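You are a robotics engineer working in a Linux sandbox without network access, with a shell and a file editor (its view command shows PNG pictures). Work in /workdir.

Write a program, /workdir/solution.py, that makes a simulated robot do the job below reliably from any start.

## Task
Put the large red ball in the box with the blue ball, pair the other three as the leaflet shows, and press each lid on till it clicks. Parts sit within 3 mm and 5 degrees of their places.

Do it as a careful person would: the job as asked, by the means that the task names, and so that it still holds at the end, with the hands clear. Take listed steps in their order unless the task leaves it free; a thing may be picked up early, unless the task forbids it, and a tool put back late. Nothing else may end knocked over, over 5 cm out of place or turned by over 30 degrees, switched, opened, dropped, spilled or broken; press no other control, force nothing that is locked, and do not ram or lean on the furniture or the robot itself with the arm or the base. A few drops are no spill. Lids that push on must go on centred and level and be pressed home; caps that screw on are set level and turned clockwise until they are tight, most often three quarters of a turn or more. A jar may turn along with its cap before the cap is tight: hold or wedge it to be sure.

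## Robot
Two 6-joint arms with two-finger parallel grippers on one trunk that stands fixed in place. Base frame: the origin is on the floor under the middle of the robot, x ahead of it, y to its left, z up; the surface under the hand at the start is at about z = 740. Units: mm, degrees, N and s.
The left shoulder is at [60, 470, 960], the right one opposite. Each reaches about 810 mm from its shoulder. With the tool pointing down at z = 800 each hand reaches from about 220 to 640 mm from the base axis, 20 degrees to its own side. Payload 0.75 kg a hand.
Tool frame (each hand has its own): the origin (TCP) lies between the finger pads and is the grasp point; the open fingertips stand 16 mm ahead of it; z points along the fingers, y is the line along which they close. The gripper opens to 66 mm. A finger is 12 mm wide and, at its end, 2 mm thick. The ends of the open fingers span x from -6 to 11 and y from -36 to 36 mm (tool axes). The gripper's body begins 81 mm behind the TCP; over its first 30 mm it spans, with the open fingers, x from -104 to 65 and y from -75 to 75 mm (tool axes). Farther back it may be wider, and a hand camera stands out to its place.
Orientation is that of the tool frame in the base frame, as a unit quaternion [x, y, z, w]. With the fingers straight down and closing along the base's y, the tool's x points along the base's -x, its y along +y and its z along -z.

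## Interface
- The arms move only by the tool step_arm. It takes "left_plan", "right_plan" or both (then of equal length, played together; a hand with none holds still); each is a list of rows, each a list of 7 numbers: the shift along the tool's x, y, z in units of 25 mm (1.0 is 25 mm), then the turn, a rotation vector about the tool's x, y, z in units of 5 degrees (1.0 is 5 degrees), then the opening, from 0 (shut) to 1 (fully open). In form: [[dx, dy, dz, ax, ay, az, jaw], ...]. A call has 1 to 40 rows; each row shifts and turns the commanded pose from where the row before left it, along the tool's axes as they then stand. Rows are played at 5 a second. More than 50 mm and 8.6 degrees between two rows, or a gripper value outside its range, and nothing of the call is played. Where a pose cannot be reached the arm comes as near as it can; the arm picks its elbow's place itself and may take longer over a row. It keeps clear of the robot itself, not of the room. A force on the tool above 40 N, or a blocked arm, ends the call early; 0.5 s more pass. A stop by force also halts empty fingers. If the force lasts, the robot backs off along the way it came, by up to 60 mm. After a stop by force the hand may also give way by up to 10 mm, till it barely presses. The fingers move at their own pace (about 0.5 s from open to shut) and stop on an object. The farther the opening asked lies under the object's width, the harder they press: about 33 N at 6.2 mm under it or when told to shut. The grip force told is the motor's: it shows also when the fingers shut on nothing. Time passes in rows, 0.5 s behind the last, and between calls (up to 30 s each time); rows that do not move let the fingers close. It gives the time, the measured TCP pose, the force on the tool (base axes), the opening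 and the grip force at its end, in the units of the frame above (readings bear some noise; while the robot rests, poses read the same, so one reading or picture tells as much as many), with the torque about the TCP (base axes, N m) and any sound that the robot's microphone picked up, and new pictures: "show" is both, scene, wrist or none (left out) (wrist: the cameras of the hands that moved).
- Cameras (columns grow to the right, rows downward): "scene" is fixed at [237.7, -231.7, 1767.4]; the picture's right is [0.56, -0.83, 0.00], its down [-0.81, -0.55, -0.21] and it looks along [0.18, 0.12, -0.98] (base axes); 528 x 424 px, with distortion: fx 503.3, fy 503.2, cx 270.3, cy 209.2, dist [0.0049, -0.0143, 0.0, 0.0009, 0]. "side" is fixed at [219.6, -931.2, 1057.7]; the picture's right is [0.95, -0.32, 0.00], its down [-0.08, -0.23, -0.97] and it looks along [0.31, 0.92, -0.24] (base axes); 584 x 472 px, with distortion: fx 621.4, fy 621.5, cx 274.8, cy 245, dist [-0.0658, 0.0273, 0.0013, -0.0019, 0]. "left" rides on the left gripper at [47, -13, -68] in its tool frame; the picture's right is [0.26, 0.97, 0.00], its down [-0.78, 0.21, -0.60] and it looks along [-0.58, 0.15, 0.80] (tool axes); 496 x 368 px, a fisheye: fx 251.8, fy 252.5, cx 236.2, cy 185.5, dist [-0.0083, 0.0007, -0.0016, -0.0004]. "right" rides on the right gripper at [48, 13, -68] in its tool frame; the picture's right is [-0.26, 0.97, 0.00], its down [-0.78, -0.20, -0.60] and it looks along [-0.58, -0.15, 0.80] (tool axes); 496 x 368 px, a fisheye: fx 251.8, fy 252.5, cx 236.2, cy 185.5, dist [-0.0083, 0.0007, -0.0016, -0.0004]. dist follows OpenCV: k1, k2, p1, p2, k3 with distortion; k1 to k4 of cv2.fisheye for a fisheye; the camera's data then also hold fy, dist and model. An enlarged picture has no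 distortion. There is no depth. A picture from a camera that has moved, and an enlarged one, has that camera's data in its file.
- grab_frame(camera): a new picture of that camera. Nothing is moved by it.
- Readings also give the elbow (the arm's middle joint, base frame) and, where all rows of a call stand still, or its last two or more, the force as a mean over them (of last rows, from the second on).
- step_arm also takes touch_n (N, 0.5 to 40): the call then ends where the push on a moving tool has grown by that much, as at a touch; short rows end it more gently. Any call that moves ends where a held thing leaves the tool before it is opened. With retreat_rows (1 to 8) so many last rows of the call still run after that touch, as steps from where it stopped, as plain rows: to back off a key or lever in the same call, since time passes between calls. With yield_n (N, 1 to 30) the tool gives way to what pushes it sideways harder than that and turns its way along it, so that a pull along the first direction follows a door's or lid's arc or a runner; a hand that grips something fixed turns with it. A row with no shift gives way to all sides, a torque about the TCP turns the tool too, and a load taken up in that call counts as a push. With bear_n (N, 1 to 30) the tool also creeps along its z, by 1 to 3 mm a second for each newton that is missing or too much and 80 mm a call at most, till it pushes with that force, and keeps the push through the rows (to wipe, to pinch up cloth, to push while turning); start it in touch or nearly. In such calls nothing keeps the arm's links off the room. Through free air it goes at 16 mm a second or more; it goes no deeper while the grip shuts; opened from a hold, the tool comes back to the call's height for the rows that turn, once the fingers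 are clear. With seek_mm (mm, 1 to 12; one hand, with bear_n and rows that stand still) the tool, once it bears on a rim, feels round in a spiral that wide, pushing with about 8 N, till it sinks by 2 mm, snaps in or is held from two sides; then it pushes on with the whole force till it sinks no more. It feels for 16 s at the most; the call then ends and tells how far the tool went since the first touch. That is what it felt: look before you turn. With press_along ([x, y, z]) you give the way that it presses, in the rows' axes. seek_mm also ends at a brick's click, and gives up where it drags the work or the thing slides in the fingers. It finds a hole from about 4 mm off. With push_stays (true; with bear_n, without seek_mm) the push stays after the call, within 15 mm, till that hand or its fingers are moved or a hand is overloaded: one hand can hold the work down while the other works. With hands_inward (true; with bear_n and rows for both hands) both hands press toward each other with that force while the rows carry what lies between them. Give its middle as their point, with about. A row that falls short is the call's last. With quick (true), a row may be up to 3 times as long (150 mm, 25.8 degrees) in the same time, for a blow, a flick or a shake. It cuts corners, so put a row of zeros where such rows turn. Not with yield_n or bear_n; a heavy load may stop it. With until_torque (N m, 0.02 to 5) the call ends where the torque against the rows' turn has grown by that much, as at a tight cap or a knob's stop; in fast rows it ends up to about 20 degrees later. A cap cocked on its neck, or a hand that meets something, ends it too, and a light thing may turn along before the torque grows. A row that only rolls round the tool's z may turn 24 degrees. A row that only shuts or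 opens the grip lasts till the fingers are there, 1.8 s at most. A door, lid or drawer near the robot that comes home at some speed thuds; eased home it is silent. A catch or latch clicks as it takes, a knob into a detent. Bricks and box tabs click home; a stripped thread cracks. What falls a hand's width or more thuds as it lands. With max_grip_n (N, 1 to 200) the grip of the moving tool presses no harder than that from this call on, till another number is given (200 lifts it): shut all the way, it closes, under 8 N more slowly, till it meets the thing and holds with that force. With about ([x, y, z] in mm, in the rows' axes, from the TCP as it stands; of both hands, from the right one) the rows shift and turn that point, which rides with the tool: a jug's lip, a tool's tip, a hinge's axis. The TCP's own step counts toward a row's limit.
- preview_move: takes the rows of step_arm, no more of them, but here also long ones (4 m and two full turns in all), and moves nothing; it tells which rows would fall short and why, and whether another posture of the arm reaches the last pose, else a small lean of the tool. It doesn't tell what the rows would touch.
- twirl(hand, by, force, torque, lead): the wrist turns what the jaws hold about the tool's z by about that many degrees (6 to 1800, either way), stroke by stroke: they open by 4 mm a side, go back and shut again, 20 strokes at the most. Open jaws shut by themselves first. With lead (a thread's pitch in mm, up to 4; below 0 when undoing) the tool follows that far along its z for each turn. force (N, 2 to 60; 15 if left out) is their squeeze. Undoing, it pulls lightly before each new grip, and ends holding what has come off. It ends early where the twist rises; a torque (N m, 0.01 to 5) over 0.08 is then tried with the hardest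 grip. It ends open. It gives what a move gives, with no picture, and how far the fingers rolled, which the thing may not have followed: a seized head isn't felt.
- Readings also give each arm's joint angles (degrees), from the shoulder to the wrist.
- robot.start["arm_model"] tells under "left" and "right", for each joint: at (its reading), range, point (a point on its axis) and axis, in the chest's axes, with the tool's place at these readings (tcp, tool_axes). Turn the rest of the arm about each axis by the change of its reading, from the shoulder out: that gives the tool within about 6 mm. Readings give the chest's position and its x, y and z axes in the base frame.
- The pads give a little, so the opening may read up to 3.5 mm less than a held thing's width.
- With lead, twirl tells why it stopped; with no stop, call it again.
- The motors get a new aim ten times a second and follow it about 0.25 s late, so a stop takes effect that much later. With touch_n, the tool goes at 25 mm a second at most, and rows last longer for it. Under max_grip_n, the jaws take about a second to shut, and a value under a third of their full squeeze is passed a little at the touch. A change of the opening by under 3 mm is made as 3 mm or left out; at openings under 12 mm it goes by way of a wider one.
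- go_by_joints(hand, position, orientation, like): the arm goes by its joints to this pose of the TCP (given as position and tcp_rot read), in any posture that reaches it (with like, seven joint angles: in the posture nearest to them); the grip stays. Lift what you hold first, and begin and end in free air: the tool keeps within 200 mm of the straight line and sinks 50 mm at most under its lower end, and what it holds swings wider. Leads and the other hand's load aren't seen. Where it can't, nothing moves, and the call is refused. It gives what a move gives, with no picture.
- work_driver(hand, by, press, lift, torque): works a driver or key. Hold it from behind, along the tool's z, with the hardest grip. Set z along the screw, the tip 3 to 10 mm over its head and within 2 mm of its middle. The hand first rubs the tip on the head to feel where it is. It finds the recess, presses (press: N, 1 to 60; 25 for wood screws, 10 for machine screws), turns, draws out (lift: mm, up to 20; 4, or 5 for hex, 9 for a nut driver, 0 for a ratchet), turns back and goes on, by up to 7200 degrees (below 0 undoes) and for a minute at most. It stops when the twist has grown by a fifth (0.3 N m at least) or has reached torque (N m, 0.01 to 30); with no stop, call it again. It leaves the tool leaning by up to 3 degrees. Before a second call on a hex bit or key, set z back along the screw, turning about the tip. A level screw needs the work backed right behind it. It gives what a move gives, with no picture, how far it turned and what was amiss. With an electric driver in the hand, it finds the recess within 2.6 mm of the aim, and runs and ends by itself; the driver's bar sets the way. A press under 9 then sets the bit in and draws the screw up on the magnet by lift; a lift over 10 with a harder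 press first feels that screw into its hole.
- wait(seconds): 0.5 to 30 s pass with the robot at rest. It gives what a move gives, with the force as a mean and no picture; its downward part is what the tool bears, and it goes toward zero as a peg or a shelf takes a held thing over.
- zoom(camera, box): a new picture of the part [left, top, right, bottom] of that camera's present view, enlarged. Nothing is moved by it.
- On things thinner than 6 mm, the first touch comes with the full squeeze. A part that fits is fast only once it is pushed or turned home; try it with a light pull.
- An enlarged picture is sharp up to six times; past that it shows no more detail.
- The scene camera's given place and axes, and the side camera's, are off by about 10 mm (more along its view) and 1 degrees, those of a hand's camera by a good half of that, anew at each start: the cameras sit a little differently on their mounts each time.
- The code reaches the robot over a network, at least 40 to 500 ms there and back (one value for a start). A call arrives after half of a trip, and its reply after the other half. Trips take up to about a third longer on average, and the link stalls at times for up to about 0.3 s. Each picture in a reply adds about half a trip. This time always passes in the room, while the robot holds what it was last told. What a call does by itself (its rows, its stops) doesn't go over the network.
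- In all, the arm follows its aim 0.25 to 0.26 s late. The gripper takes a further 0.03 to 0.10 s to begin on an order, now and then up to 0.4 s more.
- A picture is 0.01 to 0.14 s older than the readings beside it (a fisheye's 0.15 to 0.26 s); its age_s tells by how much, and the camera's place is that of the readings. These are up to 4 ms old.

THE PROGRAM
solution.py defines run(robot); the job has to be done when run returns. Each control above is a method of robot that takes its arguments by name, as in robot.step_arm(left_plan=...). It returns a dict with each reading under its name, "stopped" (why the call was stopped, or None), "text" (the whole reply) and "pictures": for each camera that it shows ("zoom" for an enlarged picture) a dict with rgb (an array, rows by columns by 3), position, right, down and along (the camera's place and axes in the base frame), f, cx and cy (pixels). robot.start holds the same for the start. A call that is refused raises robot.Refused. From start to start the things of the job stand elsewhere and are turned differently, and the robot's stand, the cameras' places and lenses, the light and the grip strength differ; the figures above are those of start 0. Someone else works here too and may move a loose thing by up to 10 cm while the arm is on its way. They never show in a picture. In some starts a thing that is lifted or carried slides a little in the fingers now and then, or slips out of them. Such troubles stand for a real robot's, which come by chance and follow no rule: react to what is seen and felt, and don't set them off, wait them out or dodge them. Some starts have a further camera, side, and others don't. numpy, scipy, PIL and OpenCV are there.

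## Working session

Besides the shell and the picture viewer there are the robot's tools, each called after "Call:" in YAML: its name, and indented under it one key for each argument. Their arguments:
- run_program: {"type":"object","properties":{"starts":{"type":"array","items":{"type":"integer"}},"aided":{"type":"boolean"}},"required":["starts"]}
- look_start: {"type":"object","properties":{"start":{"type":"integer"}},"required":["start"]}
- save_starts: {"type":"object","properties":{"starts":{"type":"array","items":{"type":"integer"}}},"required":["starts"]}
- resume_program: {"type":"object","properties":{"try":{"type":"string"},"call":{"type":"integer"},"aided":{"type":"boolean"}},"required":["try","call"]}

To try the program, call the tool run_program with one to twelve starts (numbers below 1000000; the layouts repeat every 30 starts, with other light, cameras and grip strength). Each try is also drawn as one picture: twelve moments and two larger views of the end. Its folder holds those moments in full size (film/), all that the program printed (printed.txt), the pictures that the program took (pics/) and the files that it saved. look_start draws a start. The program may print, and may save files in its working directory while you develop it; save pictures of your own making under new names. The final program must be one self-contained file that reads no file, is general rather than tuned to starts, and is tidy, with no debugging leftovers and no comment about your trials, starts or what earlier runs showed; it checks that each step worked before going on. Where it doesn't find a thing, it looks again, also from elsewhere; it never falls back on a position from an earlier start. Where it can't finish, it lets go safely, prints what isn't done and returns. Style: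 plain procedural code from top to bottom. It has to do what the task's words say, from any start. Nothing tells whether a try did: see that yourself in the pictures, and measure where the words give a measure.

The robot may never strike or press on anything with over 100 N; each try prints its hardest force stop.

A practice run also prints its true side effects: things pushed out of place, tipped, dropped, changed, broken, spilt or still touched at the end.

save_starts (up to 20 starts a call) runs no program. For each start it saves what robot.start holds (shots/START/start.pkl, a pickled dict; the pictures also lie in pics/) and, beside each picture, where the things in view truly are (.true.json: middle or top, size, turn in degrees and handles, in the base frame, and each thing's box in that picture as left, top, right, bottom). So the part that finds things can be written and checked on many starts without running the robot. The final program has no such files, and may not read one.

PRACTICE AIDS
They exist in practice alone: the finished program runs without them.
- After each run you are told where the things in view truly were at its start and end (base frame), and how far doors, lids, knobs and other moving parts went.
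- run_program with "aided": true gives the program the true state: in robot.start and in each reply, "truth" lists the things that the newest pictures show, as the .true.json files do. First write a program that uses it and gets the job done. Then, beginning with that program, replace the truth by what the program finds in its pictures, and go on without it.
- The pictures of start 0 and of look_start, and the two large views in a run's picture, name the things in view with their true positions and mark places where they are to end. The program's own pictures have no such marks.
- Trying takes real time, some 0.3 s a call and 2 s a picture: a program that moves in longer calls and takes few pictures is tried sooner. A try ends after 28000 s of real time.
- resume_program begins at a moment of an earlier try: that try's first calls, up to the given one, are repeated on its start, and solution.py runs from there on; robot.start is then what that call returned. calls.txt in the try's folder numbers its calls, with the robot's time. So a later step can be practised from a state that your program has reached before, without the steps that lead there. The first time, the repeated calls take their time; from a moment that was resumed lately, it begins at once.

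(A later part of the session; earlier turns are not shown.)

```bash
cd /workdir && cat src/p6*
```

```text
# ---------------------------------------------------------------- searching

def views(job):
    """Pictures of the work area: first the scene camera's and then, while more are asked for, the hands'."""
    for arm in job["arms"].values():
        park(job, arm)
    job["overview"] = scene_picture(job)
    yield job["overview"]
    for arm in job["arms"].values():
        side = SIDE[arm["hand"]]
        set_fingers(job, arm, OPEN)
        for ahead, aside in ((-130, 280), (-110, 30), (30, 220)):
            place = np.array([job["rack"][0, 3] + ahead, side * aside, TABLE + 130])
            travel(job, arm, pose(place, hand_axes(0.4 * unit(place - arm["shoulder"])[:2], -170 * side)), 30)
            yield hand_picture(job, arm)
        park(job, arm)


def resting_place(job, picture, ball):
    """Where, on its line of sight, a ball lies: in a box, on the rack's plate, on the board or on the table."""
    floors = [(job["rack"] @ pose([0, y, 0]), (30, 17, SEAT_Z - BALL)) for y in BOX_Y]
    floors += [(job["rack"] @ pose([PLATE_X, 0, 0]), PLATE), (job["board"], BOARD)]
    pixel = pixels_of(picture, ball)
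    for frame, size in floors:
        place = on_level(picture, pixel, TABLE + size[2] + BALL)
        if frame is not None and (np.abs(apply(inverse(frame), place)[:2]) < size[:2]).all():
            return place
    return on_level(picture, pixel, TABLE + BALL)


def seek_ball(job, colour):
    """A ball's place, or None. The places of the other loose things are brought up to date too."""
    for picture in views(job):
        view = table_view(picture, BALL + 4, 1.25)
        if picture["name"] == "scene":
            job["lids"] = find_lids(picture, job["rack"], job["leaflet"], job["covered"])
            job["balls"] = {other: place for other, _ in PAIRS if other != colour
                            for place in ball_candidates(view, other, job["rack"], job["leaflet"])[:1]}
        fits = [fit_ball(enlarged(job, picture, corners(pose(place), 30, 30)), colour, place, 4, 3)
                for place in ball_candidates(view, colour, job["rack"], job["leaflet"])]
        plainness, ball = max(fits, key=first, default=(0, None))
        if plainness > 0.3:
            job["balls"][colour] = resting_place(job, picture, ball)
            return job["balls"][colour]
    return None


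def seek_lids(job):
    """Finds the lids that are not pressed on yet."""
    job["lids"] = []
    for picture in views(job):
        for lid in find_lids(picture, job["rack"], job["leaflet"], job["covered"]):
            if all(length(lid[:2, 3] - other[:2, 3]) > 40 for other in job["lids"]):
                job["lids"].append(lid)
            if len(job["lids"]) + len(job["covered"]) == len(BOX_Y):
                return


# ---------------------------------------------------------------- handling

def choose_arm(job, arm):
    """Gets the other arm out of this one's way."""
    for other in job["arms"].values():
        if other is not arm:
            park(job, other)


def grip(job, arm, width):
    """Shuts the fingers on a thing of this width, and lifts it."""
    arm["taken_at"] = tips_now(arm)
    set_fingers(job, arm, 0)
    check_grip(arm, width)
    move(job, arm, [raised(arm["taken_at"], 25)], 5)
    check_grip(arm, width)


def check_grip(arm, width):
    if not width - 5 < arm["width"] < width + 2.5:
        raise RuntimeError(f"{arm['hand']} hand: the fingers are {arm['width']:.0f} mm apart, not {width:.0f}")


def let_go(job, arm, opening):
    """Opens the fingers just enough, and lifts the hand away."""
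    set_fingers(job, arm, opening)
    move(job, arm, [raised(tips_now(arm), 25)], 4)


def set_down(job, arm, tips):
    travel(job, arm, raised(tips, 12), 20)
    settle(job, arm, raised(tips, 5), 3)
    touch_down(job, arm, joints_for(arm, tips))
    let_go(job, arm, arm["width"] + 9)


def recover(job):
    """After trouble: lifts the hands clear, and puts what they still hold back where it was taken."""
    for arm in job["arms"].values():
        holding = arm["opening"] == 0 and arm["width"] > 8
        if holding and length(gap(tips_now(arm), arm["taken_at"])) < 6:
            let_go(job, arm, arm["width"] + 9)
            holding = False
        if arm["lost"]:
            play(job, arm, [raised(arm["aim"], height) for height in range(0, 45, 5)])
            take_up_aim(job, arm)
        if holding and arm["width"] > 8:
            set_down(job, arm, arm["taken_at"])


def attempt(job, step, *arguments):
    """Carries out a step; after trouble the hands are made ready for another go."""
    try:
        step(job, *arguments)
    except (RuntimeError, job["robot"].Refused) as trouble:
        print(f"Trying again: {trouble}")
        recover(job)


# ---------------------------------------------------------------- the balls

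def sight_ball(picture, colour, near, reach, depth):
    plainness, ball = fit_ball(picture, colour, near, reach, depth)
    if plainness < 0.12:
        raise RuntimeError(f"the {colour} ball is not where it was")
    return ball


def pick_ball(job, arm, colour, grasp):
    choose_arm(job, arm)
    set_fingers(job, arm, 50)
    travel(job, arm, raised(grasp, 35), 30)
    ball = job["balls"].pop(colour)
    around = pose(-ball) @ grasp
    ball = sight_ball(hand_picture(job, arm), colour, ball, 10, 4)
    set_fingers(job, arm, BALL_OPENING)
    move(job, arm, [raised(pose(ball) @ around, 20), pose(ball) @ around], 4)
    for _ in range(4):
        ball = sight_ball(hand_picture(job, arm), colour, ball, 5, 1.5)
        miss = apply(inverse(tips_now(arm)), ball) - inverse(around)[:3, 3]
        if (np.abs(miss) < [1.3, 2, 1.5]).all():
            break
        settle(job, arm, pose(ball) @ around, 1)
    grip(job, arm, 2 * BALL)


def put_ball(job, arm, colour, box, release):
    """Lets the held ball go when the hand's camera shows it over its seat."""
    travel(job, arm, raised(release, 12), 20)
    target = seat_of(job, box) + 0.5 * job["rack"][:3, 0]
    for height in (12, 0, 0, 0):
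        picture = rack_picture(job, arm)
        tips = picture["camera"] @ inverse(arm["mount"])
        ball = apply(tips, [0, 0, -BALL_DEPTH])
        plainness, seen = fit_ball(picture, colour, ball, 6, 1.5)
        miss = (target - (seen if plainness > 0.08 else ball))[:2]
        if height == 0 and length(miss) < 1.2:
            break
        release[:2, 3] = tips_now(arm)[:2, 3] + miss
        settle(job, arm, raised(release, height), 2)
        settle(job, arm, release, 0.7)
    check_grip(arm, 2 * BALL)
    let_go(job, arm, 2 * BALL + 3)


def carry_ball(job, colour, box):
    """Takes a ball to its box, or, if no arm reaches both well, to a place where the other arm can take it over."""
    arms, ball = list(job["arms"].values()), job["balls"][colour]
    grasps = [ball_grasp(job, arm, ball, ball) for arm in arms]
    releases = [ball_release(job, arm, box) for arm in arms]
    plans = [(grasps[i][0] + releases[i][0], i, None) for i in (0, 1)]
    if min(plans, key=first)[0] > DETOUR + min(grasps, key=first)[0] + min(releases, key=first)[0]:
        for spot in find_spots(job["overview"], job["rack"], BALL + 2, BALL + 16, (0,))[:12]:
            holds = [ball_grasp(job, arm, spot[:3, 3] + BALL * UP, ball) for arm in arms]
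            plans += [(grasps[i][0] + holds[0][0] + DETOUR + holds[1][0] + releases[1 - i][0], i, holds[i][1])
                      for i in (0, 1)]
    cost, i, handover = min(plans, key=first)
    if cost > 4 * AT_LIMIT:
        raise RuntimeError(f"the {colour} ball is out of reach")
    pick_ball(job, arms[i], colour, grasps[i][1])
    if handover is None:
        put_ball(job, arms[i], colour, box, releases[i][1])
    else:
        set_down(job, arms[i], handover)


def pair_ball(job, colour, box):
    """Works on a ball till it is seen in its seat."""
    for tries_left in range(7, -1, -1):
        ball = seek_ball(job, colour)
        if ball is not None and length(ball - seat_of(job, box)) < 3:
            job["paired"].add(box)
        if ball is None or box in job["paired"] or not tries_left:
            return
        attempt(job, carry_ball, colour, box)


# ---------------------------------------------------------------- the lids

def sight_lid(job, picture, near, spread):
    lid, share = fit_lid(picture, job["rack"], near, spread)
    if share < 0.35:
        raise RuntimeError("a lid is not where it was")
    return lid


def sight_held_lid(job, arm, picture, held, spread):
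    """The fingertips' frame in the frame of the lid that they hold."""
    tips = picture["camera"] @ inverse(arm["mount"])
    return inverse(sight_lid(job, picture, tips @ inverse(held), spread)) @ tips


def sight_box(job, picture, box):
    """The motion by which a box has left the middle of its pocket."""
    fit = fit_model(picture, inverse(picture["camera"]) @ job["rack"], lambda eye: box_edges(eye, box),
                    (0, BOX_Y[box], RIM_Z), (0.3, 0.3, 0.02, 0.01, 0.01, 0.3), 0)
    return picture["camera"] @ fit["seen"] @ inverse(job["rack"])


def pick_lid(job, arm, lid, grasp):
    """Picks a lid up, and gives the fingertips' frame in the lid's."""
    choose_arm(job, arm)
    set_fingers(job, arm, OPEN)
    travel(job, arm, raised(grasp, 40), 30)
    job["lids"] = [other for other in job["lids"] if other is not lid]
    held = inverse(lid) @ grasp
    uneven = np.array([0, 0, 5, 5, 5, 0]) * over_rack(job["rack"], lid[:3, 3], 20)
    lid = sight_lid(job, hand_picture(job, arm), lid, uneven + (4, 4, 2, 0.5, 0.5, 3))
    set_fingers(job, arm, LID_OPENING)
    move(job, arm, [raised(lid @ held, 20), lid @ held], 4)
    settle(job, arm, sight_lid(job, hand_picture(job, arm), lid, uneven / 4 + (2, 2, 1, 0.3, 0.3, 2)) @ held, 2)
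    grip(job, arm, 2 * LID[1])
    return sight_held_lid(job, arm, hand_picture(job, arm), held, (2, 1, 2, 2.5, 3, 2))


def lower_lid(job, arm, goal):
    """Lowers the held lid over the neck of a box, and tells whether it went on."""
    arc = shoulder_arc(arm)
    settle(job, arm, pose(5 * arc / arc[2]) @ raised(goal, 6.5), 0.5, arc / arc[2])
    for swings in range(4):
        height = gap(tips_now(arm), goal)[2]
        if height < 3 or job["clicks"] or (height > 5.5 and swings > 1):
            break
        if height > 5.5:
            touch_down(job, arm, arm["joints"] + np.eye(6)[1] * (3.5 - height) / arc[2])
        else:
            touch_down(job, arm, joints_for(arm, raised(goal, 1)))
    return job["clicks"] or gap(tips_now(arm), goal)[2] < 3.5


def put_lid(job, arm, box, held, goal):
    """Sets the held lid on a box; if it meets the rim, it is lifted and aimed anew."""
    home = goal @ inverse(held)
    travel(job, arm, raised(goal, 18), 20)
    job["clicks"] = 0
    job["askew"].discard(box)
    for aside in (None, (0, 0), (0, 0), (1, 0), (-1, 0), (0, 1), (0, -1)):
        check_grip(arm, 2 * LID[1])
        picture = rack_picture(job, arm)
        held = sight_held_lid(job, arm, picture, held, (2, 0.3, 2, 0.5, 3, 0.5))
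        goal = sight_box(job, picture, box) @ home @ held
        goal = tips_now(arm) @ arm["mount"] @ inverse(picture["camera"]) @ goal
        if aside and lower_lid(job, arm, pose([*aside, 0]) @ goal):
            let_go(job, arm, LID_OPENING - 2)
            return
        move(job, arm, [raised(goal, 12.5)], 2)
    raise RuntimeError("a lid does not go on its box")


def press_lid(job, box):
    """Feels whether a lid sits on its box, and presses on its middle, harder and harder till it has clicked."""
    home = home_of(job, box)
    plans = [(*lid_press(job, arm, box), arm) for arm in job["arms"].values()]
    _, top, arm = min(plans, key=lambda plan: plan[0] + length(gap(tips_now(plan[2]), home)[:3]) / 300)
    choose_arm(job, arm)
    travel(job, arm, raised(top, 20), 25)
    picture = hand_picture(job, arm)
    sight_rack(job, arm, picture)
    set_fingers(job, arm, 0)
    settle(job, arm, raised(top, 12), 2)
    touch_down(job, arm, joints_for(arm, raised(top, 1)))
    touching = arm["joints"]
    for force in (4, 9, 14, 19, 23, 27):
        push_down(job, arm, touching, force)
        if force == 4:
            touching = arm["joints"]
        if abs(gap(tips_now(arm), top)[2] - 0.5) > 3.5:
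            job["askew"].add(box)
            break
        if job["clicks"] and force > 15:
            job["covered"].add(box)
            job["clicks"] = 0
            break
    push_down(job, arm, arm["joints"], 0)
    move(job, arm, [raised(top, 30)], 4)
    if box not in job["covered"]:
        raise RuntimeError("a lid did not click")


def lid_stops(job, lid, to_home):
    """Places where a lid can be gripped anew, each with the cost of the rest of its way to the box."""
    spots = find_spots(job["overview"], job["rack"], LID[0] + 6, LID[1] + 8, range(0, 180, 15), lid)[:150]
    spots = [raised(spot, LID[2]) for spot in spots]
    if not spots:
        return []
    holds = np.array([lid_holds(job, spot, lid[:3, 3])[0] for spot in spots])
    rest = DETOUR + (holds + to_home).min(1)
    rest = DETOUR + (holds + np.minimum(to_home, (holds + rest[:, None]).min(0))).min(1)
    return list(zip(rest, spots))


def lid_goal(job, arm, lid, held, places):
    """The cost, the pose and the place that suit a held lid best."""
    blocks, points = obstacles(job, lid[:3, 3]), hand_points(LID_OPENING)
    plans = [(*lid_hold(arm, blocks, points, place, held), rest, place) for rest, place in places]
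    return min(((cost + rest, tips, place) for cost, tips, rest, place in plans), key=first)


def carry_lid(job, boxes):
    """Takes a lid to one of these boxes, or, if no grip suits both places, to a place where it is gripped anew."""
    lids = [lid for lid in job["lids"] if over_rack(job["rack"], lid[:3, 3], 0)][:1] or job["lids"]
    picks = [lid_holds(job, lid, lid[:3, 3]) for lid in lids]
    homes = [lid_holds(job, home_of(job, box), lids[0][:3, 3])[0] for box in boxes]
    costs = np.array([[min((pick + home).min() - pick.min() - home.min(), 2 * DETOUR) for home in homes]
                      for pick, _ in picks])
    i, j = min(zip(*linear_sum_assignment(costs)), key=lambda ij: costs[ij] - 3 * min(picks[ij[0]][0].min(), 5))
    lid, box, home = lids[i], boxes[j], home_of(job, boxes[j])
    places, direct = [(0, home)], picks[i][0] + homes[j]
    plans = [(direct.min(), *picks[i][1][direct.argmin()])]
    if direct.min() > homes[j].min() + DETOUR:
        places += lid_stops(job, lid, homes[j])
        grasps = [(*lid_grasp(job, arm, lid), arm) for arm in job["arms"].values()]
        grasps += [(cost, tips, arm) for cost, (arm, tips) in zip(*picks[i]) if cost < AT_LIMIT]
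        plans += [(cost + lid_goal(job, arm, lid, inverse(lid) @ tips, places)[0], arm, tips)
                  for cost, tips, arm in grasps]
    cost, arm, grasp = min(plans, key=first)
    if cost > 5 * AT_LIMIT:
        raise RuntimeError("a lid is out of reach")
    held = pick_lid(job, arm, lid, grasp)
    _, goal, place = lid_goal(job, arm, lid, held, places)
    if place is home:
        put_lid(job, arm, box, held, goal)
        press_lid(job, box)
    else:
        set_down(job, arm, goal)


def close_boxes(job):
    """Works on the lids till each box that holds its pair has clicked shut."""
    for _ in range(16):
        boxes = sorted(job["paired"] - job["covered"])
        if not boxes:
            return
        seek_lids(job)
        sitting = [box for box in boxes for lid in job["lids"]
                   if length(gap(lid, home_of(job, box))[:2]) < 4 and box not in job["askew"]]
        if sitting:
            attempt(job, press_lid, sitting[0])
        elif job["lids"]:
            attempt(job, carry_lid, boxes)
        else:
            return


# ---------------------------------------------------------------- the job

def set_up(job):
    """Finds the rack, which all places are counted from, and calibrates the cameras and arms on it."""
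    for arm in job["arms"].values():
        take_up_aim(job, arm)
        park(job, arm)
    raw = job["robot"].grab_frame(camera="scene")["pictures"]["scene"]
    job["balance"] = colour_balance(raw)
    picture = dict(prepared(raw, job["balance"]), name="scene")
    rack = find_rack(picture)
    if rack is None:
        raise RuntimeError("the rack is not in view")
    close = enlarged(job, picture, corners(rack, 75, 170))
    seen = fit_model(close, inverse(close["camera"]) @ rack, rack_edges, (0, 0, 20), (2, 2, 12, 0.7, 0.7, 0.5),
                     0.5)["seen"]
    job["rack"] = pose([*rack[:2, 3], TABLE], about_z(heading(rack)))
    job["scene"] = picture["camera"] = close["camera"] = job["rack"] @ inverse(seen)
    job["leaflet"], job["board"] = find_leaflet(picture, job["rack"]), find_board(picture)
    job["box_of"] = find_boxed_colours(close, job["rack"])
    for arm in job["arms"].values():
        calibrate(job, arm)
        park(job, arm)


def run(robot):
    job = dict(robot=robot, arms={hand: new_arm(robot.start, hand) for hand in HANDS}, clicks=0, balls={}, lids=[],
               box_of={}, paired=set(), covered=set(), askew=set())
    try:
        set_up(job)
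        for colour, boxed in PAIRS:
            pair_ball(job, colour, job["box_of"][boxed])
        close_boxes(job)
    except (RuntimeError, robot.Refused) as trouble:
        print(f"Giving up: {trouble}")
    try:
        recover(job)
        for arm in job["arms"].values():
            park(job, arm)
    except (RuntimeError, robot.Refused) as trouble:
        print(f"The hands could not be drawn back: {trouble}")
    for colour, boxed in PAIRS:
        if job["box_of"].get(boxed) not in job["paired"]:
            print(f"Not done: the {colour} ball is not in its place beside the {boxed} one.")
        if job["box_of"].get(boxed) not in job["covered"]:
            print(f"Not done: no lid has clicked on the box with the {boxed} ball.")
```

```bash
cd /workdir && cat dev/hook.py dev/tr.py dev/trk.py dev/res.py dev/show.py dev/mkres.py dev/build.sh dev/lib.py; ls; ls tries 2>/dev/null | tail -15
```

```text
# ---- development logging
import pickle as _pk, time as _tm, traceback as _tb
np.set_printoptions(suppress=True, linewidth=200, precision=1)
_LOG=[]; _NOTES=[]; _EV=[]; _JOB={}
def note(*a): _NOTES.append('[%d] '%len(_LOG)+' '.join(' '.join((('%.2f'%x if isinstance(x,float) else str(x)) for x in a)).split()).replace('[ ','['))
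_print=print
def print(*a): note('PRINT',*a); _print(*[str(x)[:110] for x in a])
class _Proxy:
    def __init__(s,r): s._r=r; s.start=r.start; s.Refused=r.Refused
    def __getattr__(s,n):
        def call(**k):
            r=getattr(s._r,n)(**k)
            for p in (r.get('pictures') or {}).values(): p['call']=len(_LOG)+1; cv2.imwrite('c%03d.png'%p['call'],p['rgb'][:,:,::-1])
            _LOG.append((n,k,{a:b for a,b in r.items() if a!='pictures'}))
            extra=[l for l in r['text'].split('\n') if not l.startswith(('left_','right_','chest','time','truth','taken')) and 'joints allow' not in l and 'times; it' not in l and 'stops so far' not in l and l]
            if extra: note('TEXT',extra)
            return r
        return call
def _keep(kind,picture,**k):
    _EV.append(dict(kind=kind,n=len(_LOG),pic={a:b for a,b in picture.items() if a not in('rgb','colour','layers','free')},free=np.packbits(picture['free']),**k))
def _wrap(name,after=None,before=None):
    f=globals()[name]
    def g(*a,**k):
        b=before(*a) if before else None
        r=f(*a,**k)
        if after: after(r,b,*a)
        return r
    globals()[name]=g
_wrap('fit_model',lambda f,b,picture,guess,model,centre,spread,enough:_keep('fit',picture,guess=guess,edges=model(inverse(f['seen'])[:3,3]).astype(np.float32),centre=centre,spread=spread,fit=f,by=_tb.extract_stack()[-3].name))
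def _a(r,b,picture,colour,near,reach,depth):
    _keep('ball',picture,colour=colour,near=near,reach=reach,depth=depth,ball=r[1] if r[0]>0 else None,plain=r[0]); note('  ball',colour,float(r[0]),near.round(),r[1]-near)
_wrap('fit_ball',_a)
_wrap('fit_lid',lambda r,b,picture,rack,guess,spread:note('  lid',float(r[1]),r[0][:3,3].round(),gap(inverse(guess)@r[0],np.eye(4))))
_wrap('find_lids',lambda r,b,picture,rack,leaflet,covered:_keep('lids',picture,rack=rack,leaflet=leaflet,covered=set(covered),lids=r))
def _a(ok,t,job,arm,picture):
    f=_EV[-1]['fit']; note('  sight',ok,float(f['share']),f['count'],gap(picture['camera']@inverse(arm['mount']),t))
_wrap('sight_rack',_a,lambda job,arm,p:tips_now(arm))
_wrap('settle',lambda r,n,job,arm,goal,*a:note('  settle',len(_LOG)-n,gap(tips_now(arm),goal)),lambda *a:len(_LOG))
def _a(r,b,job,arm,goals,step):
    if length(arm['force'])>7: note('  moved',_tb.extract_stack()[-3].name,goals[-1][2,3].round(),gap(tips_now(arm),goals[-1]),'F',arm['force'])
_wrap('move',_a)
_wrap('touch_down',lambda r,b,job,arm,q:note('  touch',_tb.extract_stack()[-3].name,'went',gap(tips_now(arm),b)[:3],'miss',gap(tips_now(arm),tips_at(arm,q))[:3]),lambda job,arm,q:tips_now(arm))
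_wrap('lower_lid',lambda r,b,job,arm,g:note('LOWER',bool(r),gap(tips_now(arm),g)[:3]))
_wrap('sight_box',lambda r,b,job,p,box:note('  box',gap(r@home_of(job,box),home_of(job,box))[[0,1,5]],float(_EV[-1]['fit']['share'])))
_wrap('push_down',lambda r,b,job,arm,q,F:F and note('  push',F,arm['force'],gap(tips_now(arm),tips_at(arm,q))[:3]))
_wrap('calibrate',lambda r,b,job,arm:note('CAL',arm['hand'],arm['errors']))
_wrap('grip',lambda r,b,job,arm,w:note('  grip',arm['width'],_LOG[-1][2][arm['hand']+'_grasp_force']))
def _a(r,b,job): _JOB.update(job); note('SETUP',job['rack'][:2,3],heading(job['rack']),job['box_of'],None if job['leaflet'] is None else job['leaflet'][:2,3])
_wrap('set_up',_a)
for _n in ('pick_ball','put_ball','pick_lid','put_lid','set_down'):
    _wrap(_n,None,lambda job,arm,*a,_n=_n:note(_n.upper(),arm['hand'],*[x for x in a if isinstance(x,(str,int))],a[-1][:3,3].round(),(a[-1][:2,2]*10).round(),'q',joints_for(arm,a[-1]).round()))
_wrap('press_lid',None,lambda job,box:note('PRESS',box))
_wrap('seek_ball',lambda r,b,job,c:note('SEEK',c,None if r is None else (r.round(),r-seat_of(job,job['box_of'][dict(PAIRS)[c]]))))
_wrap('seek_lids',lambda r,b,job:note('LIDS',*[np.r_[l[:3,3],heading(l)].round() for l in job['lids']]))
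_run=run
def run(robot):
    t=_tm.process_time()
    try: _run(_Proxy(robot))
    finally:
        note('cpu',_tm.process_time()-t); _JOB.pop('robot',0)
        _pk.dump((_LOG,_EV),open('log.pkl','wb')); _pk.dump(_JOB,open('job.pkl','wb')); open('notes.txt','w').write('\n'.join(_NOTES).replace('array','')+'\n')
# tr.py run start : changes of boxes, boxed balls and lids over boxes (aided runs), relative to their places
import sys,pickle,numpy as np
L,EV=pickle.load(open(f'/workdir/runs/{int(sys.argv[1]):03d}_start{sys.argv[2]}/log.pkl','rb'))
lo,hi=(int(sys.argv[3]),int(sys.argv[4])) if len(sys.argv)>3 else (0,9999)
B=np.unique([t['centre'] for l in L[:30] for t in l[2].get('truth',[]) if t['name']=='sample box'],axis=0)[::-1]
last={}
for i,(n,k,r) in enumerate(L):
    out=[]
    for t in r.get('truth',[]):
        d=np.array(t['centre'])-B; j=np.abs(d[:,1]).argmin(); d=d[j]
        if abs(d[0])>35 or abs(d[1])>25: continue
        kind={'sample box':'box','box lid':'lid'}.get(t['name'],'old' if d[0]>0 else 'new')
        d=d-dict(box=(0,0,0),lid=(0,0,13),old=(17,0,4),new=(-17,0,4))[kind]; v=tuple(int(x) for x in d)+((int(t['yaw']%180-90),t['tilt']) if kind in('box','lid') else ())
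        if last.get((kind,j),(0,)*len(v) if kind in('box','old') else None)!=v: out.append(f'{kind}{j}{v}'.replace(' ','')); last[kind,j]=v
    if out and lo<=i<hi: print(i+1,*out)
# trk.py run start lo hi : things whose true place is new in a call
import sys,pickle,numpy as np
L,EV=pickle.load(open(f'/workdir/runs/{int(sys.argv[1]):03d}_start{sys.argv[2]}/log.pkl','rb')); seen=[]
for i,(n,k,r) in enumerate(L[:int(sys.argv[4])]):
    new=[t for t in r.get('truth',[]) if not any(t['name']==s['name'] and np.abs(np.subtract(t['centre'],s['centre'])).max()<1.5 for s in seen)]; seen+=new
    if new and i+1>=int(sys.argv[3]): print(i+1,r.get('time'),*[(t['name'][-4:],*map(int,t['centre']),t['tilt']) for t in new])
# res.py run : short results from notes
import sys,glob,re
for d in sorted(glob.glob('/workdir/runs/%03d_start*'%int(sys.argv[1]))):
    N=open(d+'/notes.txt').read().split('\n')
    print(d.split('_')[-1],'lower',''.join('+' if 'True' in l else '-' for l in N if 'LOWER' in l),'setdown',sum('SET_DOWN' in l for l in N),'snaps',sum('snap' in l for l in N),N[-2])
    for l in N:
        if 'PRINT' in l or 'TEXT' in l and l[-15:]!="['heard: snap']": print('    ',l[:170])
# show.py run start cols scale calls...
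import sys; sys.path.insert(0,'/workdir/dev')
exec(open('/workdir/dev/lib.py').read())
L,EV=load(sys.argv[1],sys.argv[2]); cols=int(sys.argv[3]); sc=float(sys.argv[4]); ims=[]
d=f'/workdir/runs/{int(sys.argv[1]):03d}_start{sys.argv[2]}'
for c in map(int,sys.argv[5:]):
    im=cv2.resize(cv2.imread(d+'/c%03d.png'%c),None,fx=sc,fy=sc,interpolation=cv2.INTER_CUBIC); txt=str(c)
    for e in EV:
        if e['pic'].get('call')!=c: continue
        p=pic_of(e)
        if e['kind']=='fit':
            draw(p,e['fit']['seen'],lambda eye:e['edges'].astype(float),im,(0,0,255) if 'lid' in e['by'] else (0,200,0),sc); txt+=' %s %.2f'%(e['by'][-4:],e['fit']['share'])
        elif e['kind']=='ball':
            u=pixels_of(p,e['near'])*sc; cv2.drawMarker(im,(int(u[0]),int(u[1])),(255,0,0),cv2.MARKER_CROSS,8); txt+=' '+e['colour']+('' if e['ball'] is not None else ' NONE')
            if e['ball'] is not None: draw(p,inverse(p['camera'])@pose(e['ball']),ball_edges,im,(255,0,255),sc)
    cv2.putText(im,txt,(5,20),0,.6,(0,255,255),2); ims.append(im)
h=max(i.shape[0] for i in ims); w=max(i.shape[1] for i in ims)
out=np.zeros((h*-(-len(ims)//cols),w*cols,3),np.uint8)
for k,i in enumerate(ims): out[k//cols*h:k//cols*h+i.shape[0],k%cols*w:k%cols*w+i.shape[1]]=i
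cv2.imwrite('/workdir/tmp/m.png',out)
# mkres.py run start call body.py : builds a solution.py that resumes with the job's state
import sys,base64,os; sys.path.insert(0,'/workdir/dev')
exec(open('/workdir/dev/lib.py').read())
run_,st,call=map(int,sys.argv[1:4]); L,_=load(run_,st); job=pickle.load(open(f'runs/{run_:03d}_start{st}/job.pkl','rb')); job.pop('overview',0)
for n,k,r in L[:call]:
    if n=='go_by_joints': job['arms'][k['hand']]['aim']=pose(k['position'],Rotation.from_quat(k['orientation']).as_matrix())
    for h,a in job['arms'].items():
        for row in k.get(h+'_plan',[]): a['aim']=a['aim']@pose(np.array(row[:3])*25,turn(np.array(row[3:6])*5)); a['opening']=row[6]*OPEN
np.set_printoptions(precision=8,threshold=10**6)
open('tmp/res.py','w').write('\n\nfrom numpy import array\ndef run(robot):\n    job=('+repr(job)+')\n    job["robot"]=robot\n    for arm in job["arms"].values(): take_readings(arm,robot.start)\n'+''.join('    '+l for l in open(sys.argv[4])))
os.system('sh dev/build.sh tmp/res.py dev/hook.py')
cd /workdir; cat src/p*.py "$@" > solution.py; python3 -m py_compile solution.py
import glob,pickle,sys,time
for _f in sorted(glob.glob('/workdir/src/p*.py')): exec(compile(open(_f).read(),_f,'exec'))
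from mont import mont
np.set_printoptions(suppress=True,linewidth=200,precision=2)
def draw(pic,seen,model,im=None,col=(0,0,255),sc=2):
    if im is None: im=cv2.resize(np.ascontiguousarray(pic['rgb'][:,:,::-1]),None,fx=sc,fy=sc,interpolation=cv2.INTER_CUBIC)
    e=model(inverse(seen)[:3,3]); at,n=edge_view(pic,seen,e)
    for u in at[in_view(pic,at)]: cv2.circle(im,tuple(int(round(x*16)) for x in (u+.5)*sc-.5),14,col,-1,cv2.LINE_AA,4)
    return im
def load(run,st):
    d=f'/workdir/runs/{int(run):03d}_start{st}'
    L,EV=pickle.load(open(d+'/log.pkl','rb'))
    for e in EV: e['dir']=d
    return L,EV
def pic_of(e):
    p=dict(e['pic']); cam=p['camera']; p['rgb']=cv2.imread(e['dir']+'/c%03d.png'%p['call'])[:,:,::-1].copy()
    p=prepared(p,p['balance']); p['camera']=cam; sh=p['free'].shape
    p['free']=np.unpackbits(e['free'])[:sh[0]*sh[1]].reshape(sh).astype(bool); return p
__pycache__
dev
pics
runs
shots
solution.py
src
start0
tmp
```

View /workdir/start0/pics/000_scene.png

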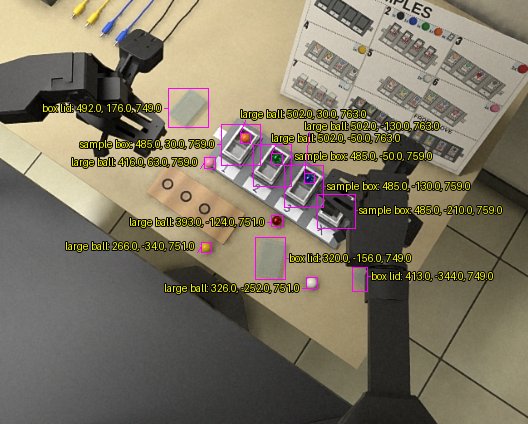

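```bash
cd /workdir && python3 dev/res.py 28; for s in 15 10 11 8; do echo == $s; python3 dev/tr.py 28 $s; done
```

```text
start1 lower -++++ setdown 0 snaps 4 [327] cpu 27.86
start10 lower -++++ setdown 1 snaps 4 [351] cpu 35.01
     [312] PRINT Trying again: a lid is not where it was
start11 lower ++-+ setdown 0 snaps 3 [373] cpu 54.03
     [131] PRINT Trying again: the pink ball is not where it was
     [154] PRINT Trying again: the pink ball is not where it was
     [171] TEXT ['stopped in row 10 (left hand): the force on the tool passed its limit at 44 N (the readings are from after the stop); the commanded pose is now the measured 
     [171] PRINT Trying again: left arm: stopped in row 10 (left hand): the force on the tool passed its limit at 44 N (the readings are from after the stop); the commanded po
     [191] TEXT ['stopped in row 11 (left hand): the force on the tool passed its limit at 40 N (the readings are from after the stop); the commanded pose is now the measured 
     [191] PRINT Trying again: left arm: stopped in row 11 (left hand): the force on the tool passed its limit at 40 N (the readings are from after the stop); the commanded po
     [207] PRINT Trying again: the pink ball is not where it was
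     [219] PRINT Trying again: the pink ball is not where it was
     [231] PRINT Trying again: the pink ball is not where it was
     [373] PRINT Not done: the pink ball is not in its place beside the black one.
     [373] PRINT Not done: no lid has clicked on the box with the black ball.
start15 lower --+++ setdown 1 snaps 3 [332] cpu 33.07
     [332] PRINT Not done: the white ball is not in its place beside the orange one.
     [332] PRINT Not done: no lid has clicked on the box with the orange ball.
start2 lower ++++ setdown 0 snaps 4 [339] cpu 34.58
     [166] PRINT Trying again: a lid is not where it was
start4 lower ++++ setdown 2 snaps 4 [351] cpu 36.23
start6 lower +++-+ setdown 1 snaps 4 [340] cpu 37.37
     [152] PRINT Trying again: a lid is not where it was
start7 lower ++++ setdown 2 snaps 4 [366] cpu 34.14
     [218] PRINT Trying again: a lid is not where it was
start8 lower +++-+ setdown 0 snaps 4 [310] cpu 28.03
start9 lower ++++ setdown 2 snaps 4 [354] cpu 39.29
     [169] PRINT Trying again: a lid is not where it was
== 15
1 old0(-1,0,0)
68 new2(0,1,46)
69 new2(-2,0,45)
70 new2(0,2,29)
72 new2(0,1,20)
73 new2(1,2,17)
74 new2(0,0,17)
76 new2(0,0,0)
93 new0(-8,-20,44)
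94 new1(-1,1,44)
95 new1(-1,0,29)
96 new1(-1,1,29)
97 new1(1,-1,15)
98 new1(1,0,14)
99 new1(2,0,18)
100 new1(0,2,15)
101 new1(1,1,17)
102 new1(1,0,17)
103 new1(1,0,0)
128 new0(1,0,46)
129 new0(1,1,28)
130 new0(1,1,29)
131 new0(-3,-5,26)
132 new0(-2,-3,17)
133 old0(-1,-1,0) new0(-3,-5,15)
135 new0(2,0,15)
136 new0(1,0,14)
137 new0(1,-1,15)
139 old0(-1,-6,0) new0(-2,4,0)
140 old0(0,-6,0) new0(-2,3,0)
191 new3(2,1,43)
192 new3(0,0,25)
194 new3(1,0,13)
196 new3(1,0,0)
213 lid3(-2,0,39,0,1)
214 lid3(-1,0,18,0,1)
216 lid3(-2,0,12,0,1)
218 lid3(0,1,13,0,0)
219 lid3(-1,1,12,0,0)
220 lid3(1,1,12,0,1)
221 lid3(0,1,12,0,0)
223 old3(-1,0,0) new3(0,0,0) lid3(-2,-1,7,0,0)
224 lid3(-1,-1,6,0,0)
225 lid3(-1,0,11,0,0)
227 lid3(-2,0,7,0,0)
228 lid3(-1,0,7,0,0)
229 lid3(-3,-1,14,0,1)
231 lid3(-2,1,10,0,1)
232 lid3(2,1,13,0,2)
233 lid3(-1,-1,10,0,1)
234 lid3(1,0,14,0,2)
235 lid3(0,0,13,0,1)
236 lid3(-1,0,6,0,1)
237 old3(0,1,0) new3(1,0,0) lid3(0,1,3,0,2)
238 lid3(1,1,1,0,0)
243 lid3(0,0,1,0,0)
244 old3(-1,0,0) lid3(-1,0,1,0,0)
245 new3(0,0,0)
246 lid3(-1,0,0,0,0)
247 lid3(0,0,-1,0,0)
248 lid3(0,0,0,0,0)
263 lid2(1,0,41,0,0)
264 lid2(0,0,19,0,0)
266 lid2(-2,1,12,0,2)
268 lid2(1,1,12,0,1)
269 lid2(1,1,11,0,2)
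270 lid2(2,2,11,0,1)
271 lid2(2,3,13,0,1)
272 lid2(2,2,13,0,1)
273 old2(-1,0,0) lid2(0,0,3,0,2)
274 box2(0,1,0,0,0) old2(0,1,0) new2(0,1,0) lid2(0,1,1,0,1)
275 lid2(0,1,1,0,0)
283 box2(0,0,0,0,0) old2(-1,0,0) new2(0,0,0) lid2(0,0,1,0,0)
285 lid2(-1,0,1,0,0)
286 lid2(-1,-1,0,0,0)
287 lid2(0,0,-1,0,0)
288 lid2(0,0,0,0,0)
303 lid1(-1,2,40,0,1)
304 lid1(-2,-3,14,0,0)
306 lid1(0,1,13,0,0)
308 lid1(0,1,12,0,0)
309 lid1(0,0,13,0,0)
310 lid1(1,0,12,0,0)
311 lid1(2,2,14,0,1)
312 lid1(0,0,11,0,0)
313 lid1(2,2,12,0,1)
314 lid1(1,1,11,0,0)
315 old1(-1,0,0) lid1(1,0,7,0,0)
316 old1(0,0,0) lid1(0,0,3,0,0)
317 lid1(0,0,1,0,0)
326 lid1(0,-1,1,0,0)
327 old1(-1,0,0)
328 new1(0,0,0) lid1(-1,-1,0,0,0)
329 box1(-1,0,0,0,0) lid1(-1,0,0,0,0)
330 box1(0,0,0,0,0) lid1(0,0,0,0,0)
== 10
50 new2(5,7,46)
51 new2(1,0,46)
52 new2(-1,2,30)
54 new2(-1,1,29)
55 new2(1,-1,18)
56 new2(1,0,19)
58 new2(1,0,0)
77 new1(-13,-16,43)
78 new1(0,2,44)
79 new1(-1,1,27)
80 new1(0,1,27)
81 new1(1,2,15)
82 new1(1,0,15)
84 old1(-1,0,0) new1(1,0,0)
103 new0(1,-1,46)
104 new0(1,-1,45)
105 new0(-1,1,27)
106 new0(0,0,26)
107 new0(0,0,15)
109 old0(-1,0,0) new0(0,0,0)
129 new3(0,0,41)
130 new3(-1,1,24)
132 new3(2,2,26)
133 new3(-1,0,26)
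134 new3(0,-1,14)
135 new3(0,0,13)
137 new3(1,0,14)
139 new3(0,2,14)
140 new3(0,2,13)
141 new3(1,0,14)
142 new3(1,0,0)
160 lid2(-1,0,41,0,0)
161 lid2(0,0,19,0,0)
163 lid2(-1,-2,11,0,2)
165 lid2(0,1,10,1,3)
166 lid2(2,2,12,1,2)
167 lid2(2,2,12,1,3)
168 lid2(1,1,10,1,3)
170 lid2(2,2,12,1,3)
171 lid2(2,2,13,1,3)
172 lid2(1,1,10,1,3)
173 lid2(2,2,11,1,3)
174 old2(0,-1,0) lid2(2,1,9,1,3)
175 new2(2,-1,0) lid2(2,1,9,1,2)
176 lid2(0,1,11,1,2)
178 lid2(3,-1,11,0,1)
179 lid2(3,1,11,0,1)
180 lid2(1,0,10,0,2)
181 lid2(2,1,10,0,1)
182 lid2(2,1,13,0,1)
183 lid2(2,0,12,0,1)
184 lid2(2,1,12,0,1)
185 box2(0,-1,0,0,1) new2(2,-2,0) lid2(1,-1,7,0,2)
186 box2(0,-1,0,0,0) new2(1,-7,0) lid2(0,-1,4,0,2)
187 box2(0,1,0,0,0) old2(0,0,0) new2(2,-5,0) lid2(0,1,1,0,1)
188 box2(0,0,0,0,0) lid2(0,1,1,0,0)
195 old2(0,-1,0) new2(2,-6,0) lid2(0,0,1,0,0)
197 lid2(0,-1,0,0,1)
198 new2(1,-6,0) lid2(0,0,-1,0,0)
199 lid2(0,0,0,0,0)
214 lid3(-7,-6,41,-7,0)
215 lid3(0,0,41,0,0)
216 lid3(0,1,20,0,0)
217 lid3(0,0,20,0,0)
218 lid3(-2,1,11,0,2)
220 lid3(0,1,11,0,3)
221 lid3(1,1,11,0,3)
222 lid3(2,2,10,0,2)
223 lid3(2,1,10,0,3)
224 lid3(2,2,11,0,2)
225 lid3(1,1,11,0,3)
227 old3(-1,0,0) new3(1,-1,0) lid3(0,-1,3,0,3)
228 box3(1,0,0,0,0) old3(0,0,0) new3(1,0,0) lid3(1,1,1,0,2)
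229 box3(0,0,0,0,0) lid3(0,1,1,1,0)
239 box3(0,1,0,0,0) old3(0,1,0) lid3(0,1,1,0,0)
240 box3(0,0,0,0,0)
241 old3(0,0,0) lid3(0,0,0,0,1)
242 old3(-1,0,0) lid3(0,0,-1,0,0)
243 old3(0,0,0) lid3(0,0,0,0,0)
259 lid0(1,0,42,0,0)
260 lid0(1,0,17,0,0)
262 lid0(0,0,11,0,1)
264 lid0(2,-2,12,0,1)
265 lid0(0,0,9,0,1)
266 lid0(1,-2,13,0,1)
267 lid0(0,0,10,0,0)
268 lid0(2,-1,13,0,1)
269 lid0(0,-1,12,0,0)
270 lid0(0,-1,9,0,0)
271 lid0(1,-1,9,0,1)
272 lid0(0,-1,11,0,0)
273 box0(-1,0,0,0,0) new0(-1,1,0) lid0(-1,1,5,0,1)
274 box0(0,-1,0,0,0) old0(0,-1,0) new0(0,0,0) lid0(1,-1,1,0,1)
275 box0(0,0,0,0,0) old0(0,0,0) lid0(1,-1,1,0,0)
281 lid0(0,-1,1,0,0)
282 old0(-1,0,0) lid0(-1,0,1,0,0)
283 box0(-1,0,0,0,0) new0(-1,0,0)
284 lid0(-1,0,0,0,0)
285 lid0(-1,0,-1,0,0)
286 box0(0,0,0,0,0) new0(0,0,0) lid0(0,0,0,0,0)
327 lid1(1,0,40,0,1)
328 lid1(-1,1,19,0,0)
330 lid1(1,0,13,0,1)
332 lid1(2,-1,12,0,0)
333 lid1(2,-1,13,0,1)
334 old1(0,0,0) lid1(0,0,5,0,0)
335 box1(0,-1,0,0,0) old1(0,-1,0) lid1(1,-1,2,0,1)
336 box1(0,0,0,0,0) lid1(1,-1,1,0,0)
345 lid1(0,-1,1,0,0)
346 box1(0,-1,0,0,0)
347 box1(0,0,0,0,0) lid1(0,0,0,0,1)
348 old1(-1,0,0) lid1(0,0,-1,0,0)
349 old1(0,-1,0) lid1(0,0,0,0,0)
350 old1(0,0,0)
== 11
48 new2(-1,-1,46)
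49 new2(-1,1,27)
51 new2(2,-3,33)
52 new2(0,1,27)
53 new2(1,0,17)
55 new2(1,0,0)
75 new1(0,0,43)
76 new1(-1,1,26)
78 new1(0,1,15)
79 new1(1,1,15)
81 new1(1,1,0)
102 new0(-2,1,44)
103 new0(-1,1,27)
104 new0(-1,2,27)
105 new0(-2,-3,29)
106 new0(-1,-4,28)
107 old0(0,1,0) new0(-1,-5,16)
108 new0(-2,-4,16)
109 new0(-2,-3,16)
110 new0(1,0,16)
111 new0(0,0,15)
113 new0(0,0,0)
250 lid2(-3,0,40,0,1)
251 lid2(-3,-1,18,0,1)
253 lid2(-2,0,14,0,2)
255 lid2(-2,1,10,0,3)
256 lid2(-1,2,12,0,3)
257 lid2(-2,0,10,0,3)
258 lid2(-2,1,13,0,2)
259 lid2(-2,1,12,0,3)
260 lid2(-2,1,12,0,2)
261 lid2(-1,2,13,0,3)
262 lid2(-3,0,11,0,2)
263 lid2(-2,1,12,0,3)
264 box2(-1,0,0,0,0) old2(-1,0,0) lid2(-2,-1,6,0,2)
265 box2(0,0,0,0,0) old2(0,1,0) lid2(-1,0,4,0,3)
266 old2(-1,1,0) lid2(0,0,1,0,0)
271 old2(0,1,0)
272 old2(-1,0,0) lid2(-1,0,1,0,0)
276 box2(-1,0,0,0,0) lid2(-1,-1,1,0,0)
277 box2(0,0,0,0,0)
292 lid1(-2,1,32,0,0)
293 lid1(-2,-1,12,0,0)
295 lid1(-1,0,11,0,2)
297 lid1(2,0,11,0,2)
298 lid1(1,1,10,0,2)
299 lid1(1,1,12,0,2)
300 box1(0,-1,1,0,2) old1(-1,-1,1) new1(1,0,1) lid1(0,-1,6,0,3)
301 box1(0,0,0,0,0) old1(-1,-1,0) new1(1,-6,0) lid1(0,0,2,0,2)
302 lid1(0,0,1,0,0)
310 box1(0,1,0,0,0) old1(0,0,0) new1(1,-5,0) lid1(0,1,1,0,0)
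311 box1(0,0,0,0,0) old1(-1,-1,0) new1(1,-6,0) lid1(0,0,1,0,0)
312 box1(0,-1,0,0,0)
313 box1(-1,-1,0,0,0)
315 box1(0,0,0,0,0)
331 lid0(3,0,40,0,2)
332 lid0(3,0,20,0,2)
334 lid0(2,1,14,0,1)
335 lid0(2,1,14,0,0)
336 lid0(4,1,14,-1,1)
337 lid0(4,0,14,-1,1)
338 lid0(3,0,15,-1,1)
339 lid0(4,0,14,-1,1)
340 lid0(4,0,15,-1,1)
341 old0(0,0,0) lid0(3,1,8,-1,1)
342 new0(0,-1,0) lid0(4,0,8,-1,1)
343 old0(-1,0,0) new0(0,0,0)
344 new0(0,-1,0) lid0(4,-1,7,-1,0)
345 lid0(3,1,15,-1,1)
347 lid0(3,0,14,-1,1)
348 lid0(2,1,12,-1,1)
349 lid0(3,-1,15,-1,1)
350 lid0(1,0,14,-1,1)
351 lid0(2,-1,14,-1,1)
352 lid0(1,0,14,-1,1)
353 lid0(2,0,13,-1,1)
354 old0(-1,-1,0) lid0(2,1,8,-1,2)
355 old0(-1,0,0) new0(0,0,0) lid0(2,1,7,-1,2)
356 old0(0,0,0) new0(0,-1,0) lid0(1,0,6,-1,1)
357 box0(0,0,0,0,1) old0(-1,0,0) new0(0,0,0) lid0(1,1,4,-1,1)
358 box0(0,0,0,0,0) lid0(0,0,1,0,0)
366 lid0(0,1,1,0,0)
367 box0(0,1,0,0,0) new0(-1,0,0)
368 lid0(-1,1,1,0,0)
369 old0(-2,0,0)
370 box0(-1,1,0,0,0)
371 box0(0,0,0,0,0)
== 8
48 new2(-2,-1,46)
49 new2(-2,0,30)
51 new2(1,2,30)
52 new2(1,1,19)
53 new2(0,0,17)
55 old2(-1,0,0) new2(0,0,0)
73 new1(0,0,45)
74 new1(0,1,27)
76 new1(0,1,14)
77 new1(0,1,17)
78 new1(0,1,18)
79 new1(1,-1,16)
81 old1(-1,0,0) new1(1,0,0)
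103 new0(1,1,43)
104 new0(1,0,43)
105 new0(1,1,27)
107 new0(1,0,13)
109 old0(-1,0,0) new0(1,0,0)
131 new3(0,-1,45)
132 new3(-1,1,26)
134 new3(0,-1,16)
135 new3(1,-1,17)
136 new3(0,0,15)
138 old3(-1,0,0) new3(0,0,0)
156 lid0(2,-1,42,0,1)
157 lid0(-2,-1,20,0,0)
159 lid0(1,0,13,0,2)
161 lid0(2,-2,11,0,2)
162 lid0(0,0,11,0,1)
163 lid0(1,-1,11,0,2)
164 new0(0,0,0) lid0(-1,1,3,0,1)
165 old0(0,0,0) new0(1,0,0) lid0(0,0,1,0,2)
166 lid0(0,0,1,0,0)
175 lid0(-1,0,0,0,1)
176 old0(-1,0,0) new0(0,0,0) lid0(0,0,-1,0,0)
177 lid0(0,0,0,0,0)
193 lid1(0,1,41,0,1)
194 lid1(0,0,40,0,1)
195 lid1(0,1,19,0,1)
197 lid1(0,1,12,0,1)
199 lid1(0,-1,13,0,0)
200 lid1(2,-2,11,0,1)
201 lid1(2,-2,15,0,1)
202 lid1(2,-2,12,0,1)
203 lid1(2,-2,13,0,1)
204 lid1(1,-1,11,0,1)
205 lid1(2,-1,13,0,1)
206 lid1(2,-1,12,0,1)
207 lid1(2,-1,13,0,1)
208 old1(0,1,0) lid1(1,0,7,0,0)
209 box1(1,0,0,0,0) old1(0,0,0) lid1(1,0,6,0,0)
210 box1(0,0,0,0,0) new1(2,0,0) lid1(0,-1,2,0,1)
211 new1(1,0,0) lid1(0,0,1,0,0)
221 old1(-1,0,0)
239 lid2(-1,0,41,0,0)
240 lid2(-1,0,17,0,1)
242 lid2(0,0,16,0,1)
244 lid2(1,1,12,0,1)
245 lid2(2,2,11,0,1)
246 lid2(2,1,12,0,1)
247 lid2(1,2,12,0,1)
248 lid2(1,1,12,0,1)
249 box2(0,-1,0,0,0) old2(-1,-1,0) lid2(0,-1,2,0,1)
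250 box2(0,0,0,0,0) lid2(0,-1,1,0,0)
257 old2(0,0,0) new2(1,0,0) lid2(1,0,1,0,0)
258 box2(1,0,0,0,0) new2(1,1,0) lid2(1,1,1,0,0)
259 lid2(1,1,0,0,0)
260 box2(0,0,0,0,0) lid2(0,0,0,0,1)
261 new2(0,0,0) lid2(0,0,-1,0,0)
262 lid2(0,0,0,0,0)
277 lid3(1,-1,40,0,0)
278 lid3(-1,0,18,0,0)
280 lid3(0,0,13,0,0)
282 lid3(2,2,11,0,0)
283 lid3(2,2,9,0,0)
284 lid3(2,2,12,0,0)
285 lid3(1,2,12,0,0)
286 lid3(1,1,10,0,0)
287 lid3(2,2,11,0,0)
288 old3(0,0,0) lid3(2,2,7,0,0)
289 box3(0,1,0,0,0) new3(0,1,0) lid3(1,1,1,0,1)
291 box3(0,0,0,0,0) old3(0,1,0) new3(-1,2,0) lid3(1,0,6,0,0)
293 lid3(1,1,13,0,0)
294 lid3(2,2,12,0,0)
295 old3(-1,0,0) new3(-2,1,0) lid3(0,0,4,0,1)
296 box3(1,1,0,0,0) old3(0,1,0) new3(-1,2,0) lid3(1,1,2,0,0)
297 box3(0,0,0,0,0) lid3(1,1,1,0,0)
304 lid3(1,0,1,0,0)
305 old3(-1,1,0) new3(-2,2,0)
306 lid3(1,1,1,0,0)
307 lid3(1,0,1,0,0)
308 box3(0,1,0,0,0) old3(0,1,0) new3(-1,2,0) lid3(1,1,1,0,0)
309 box3(0,0,0,0,0) old3(-1,1,0) new3(-2,2,0) lid3(1,0,1,0,0)
```

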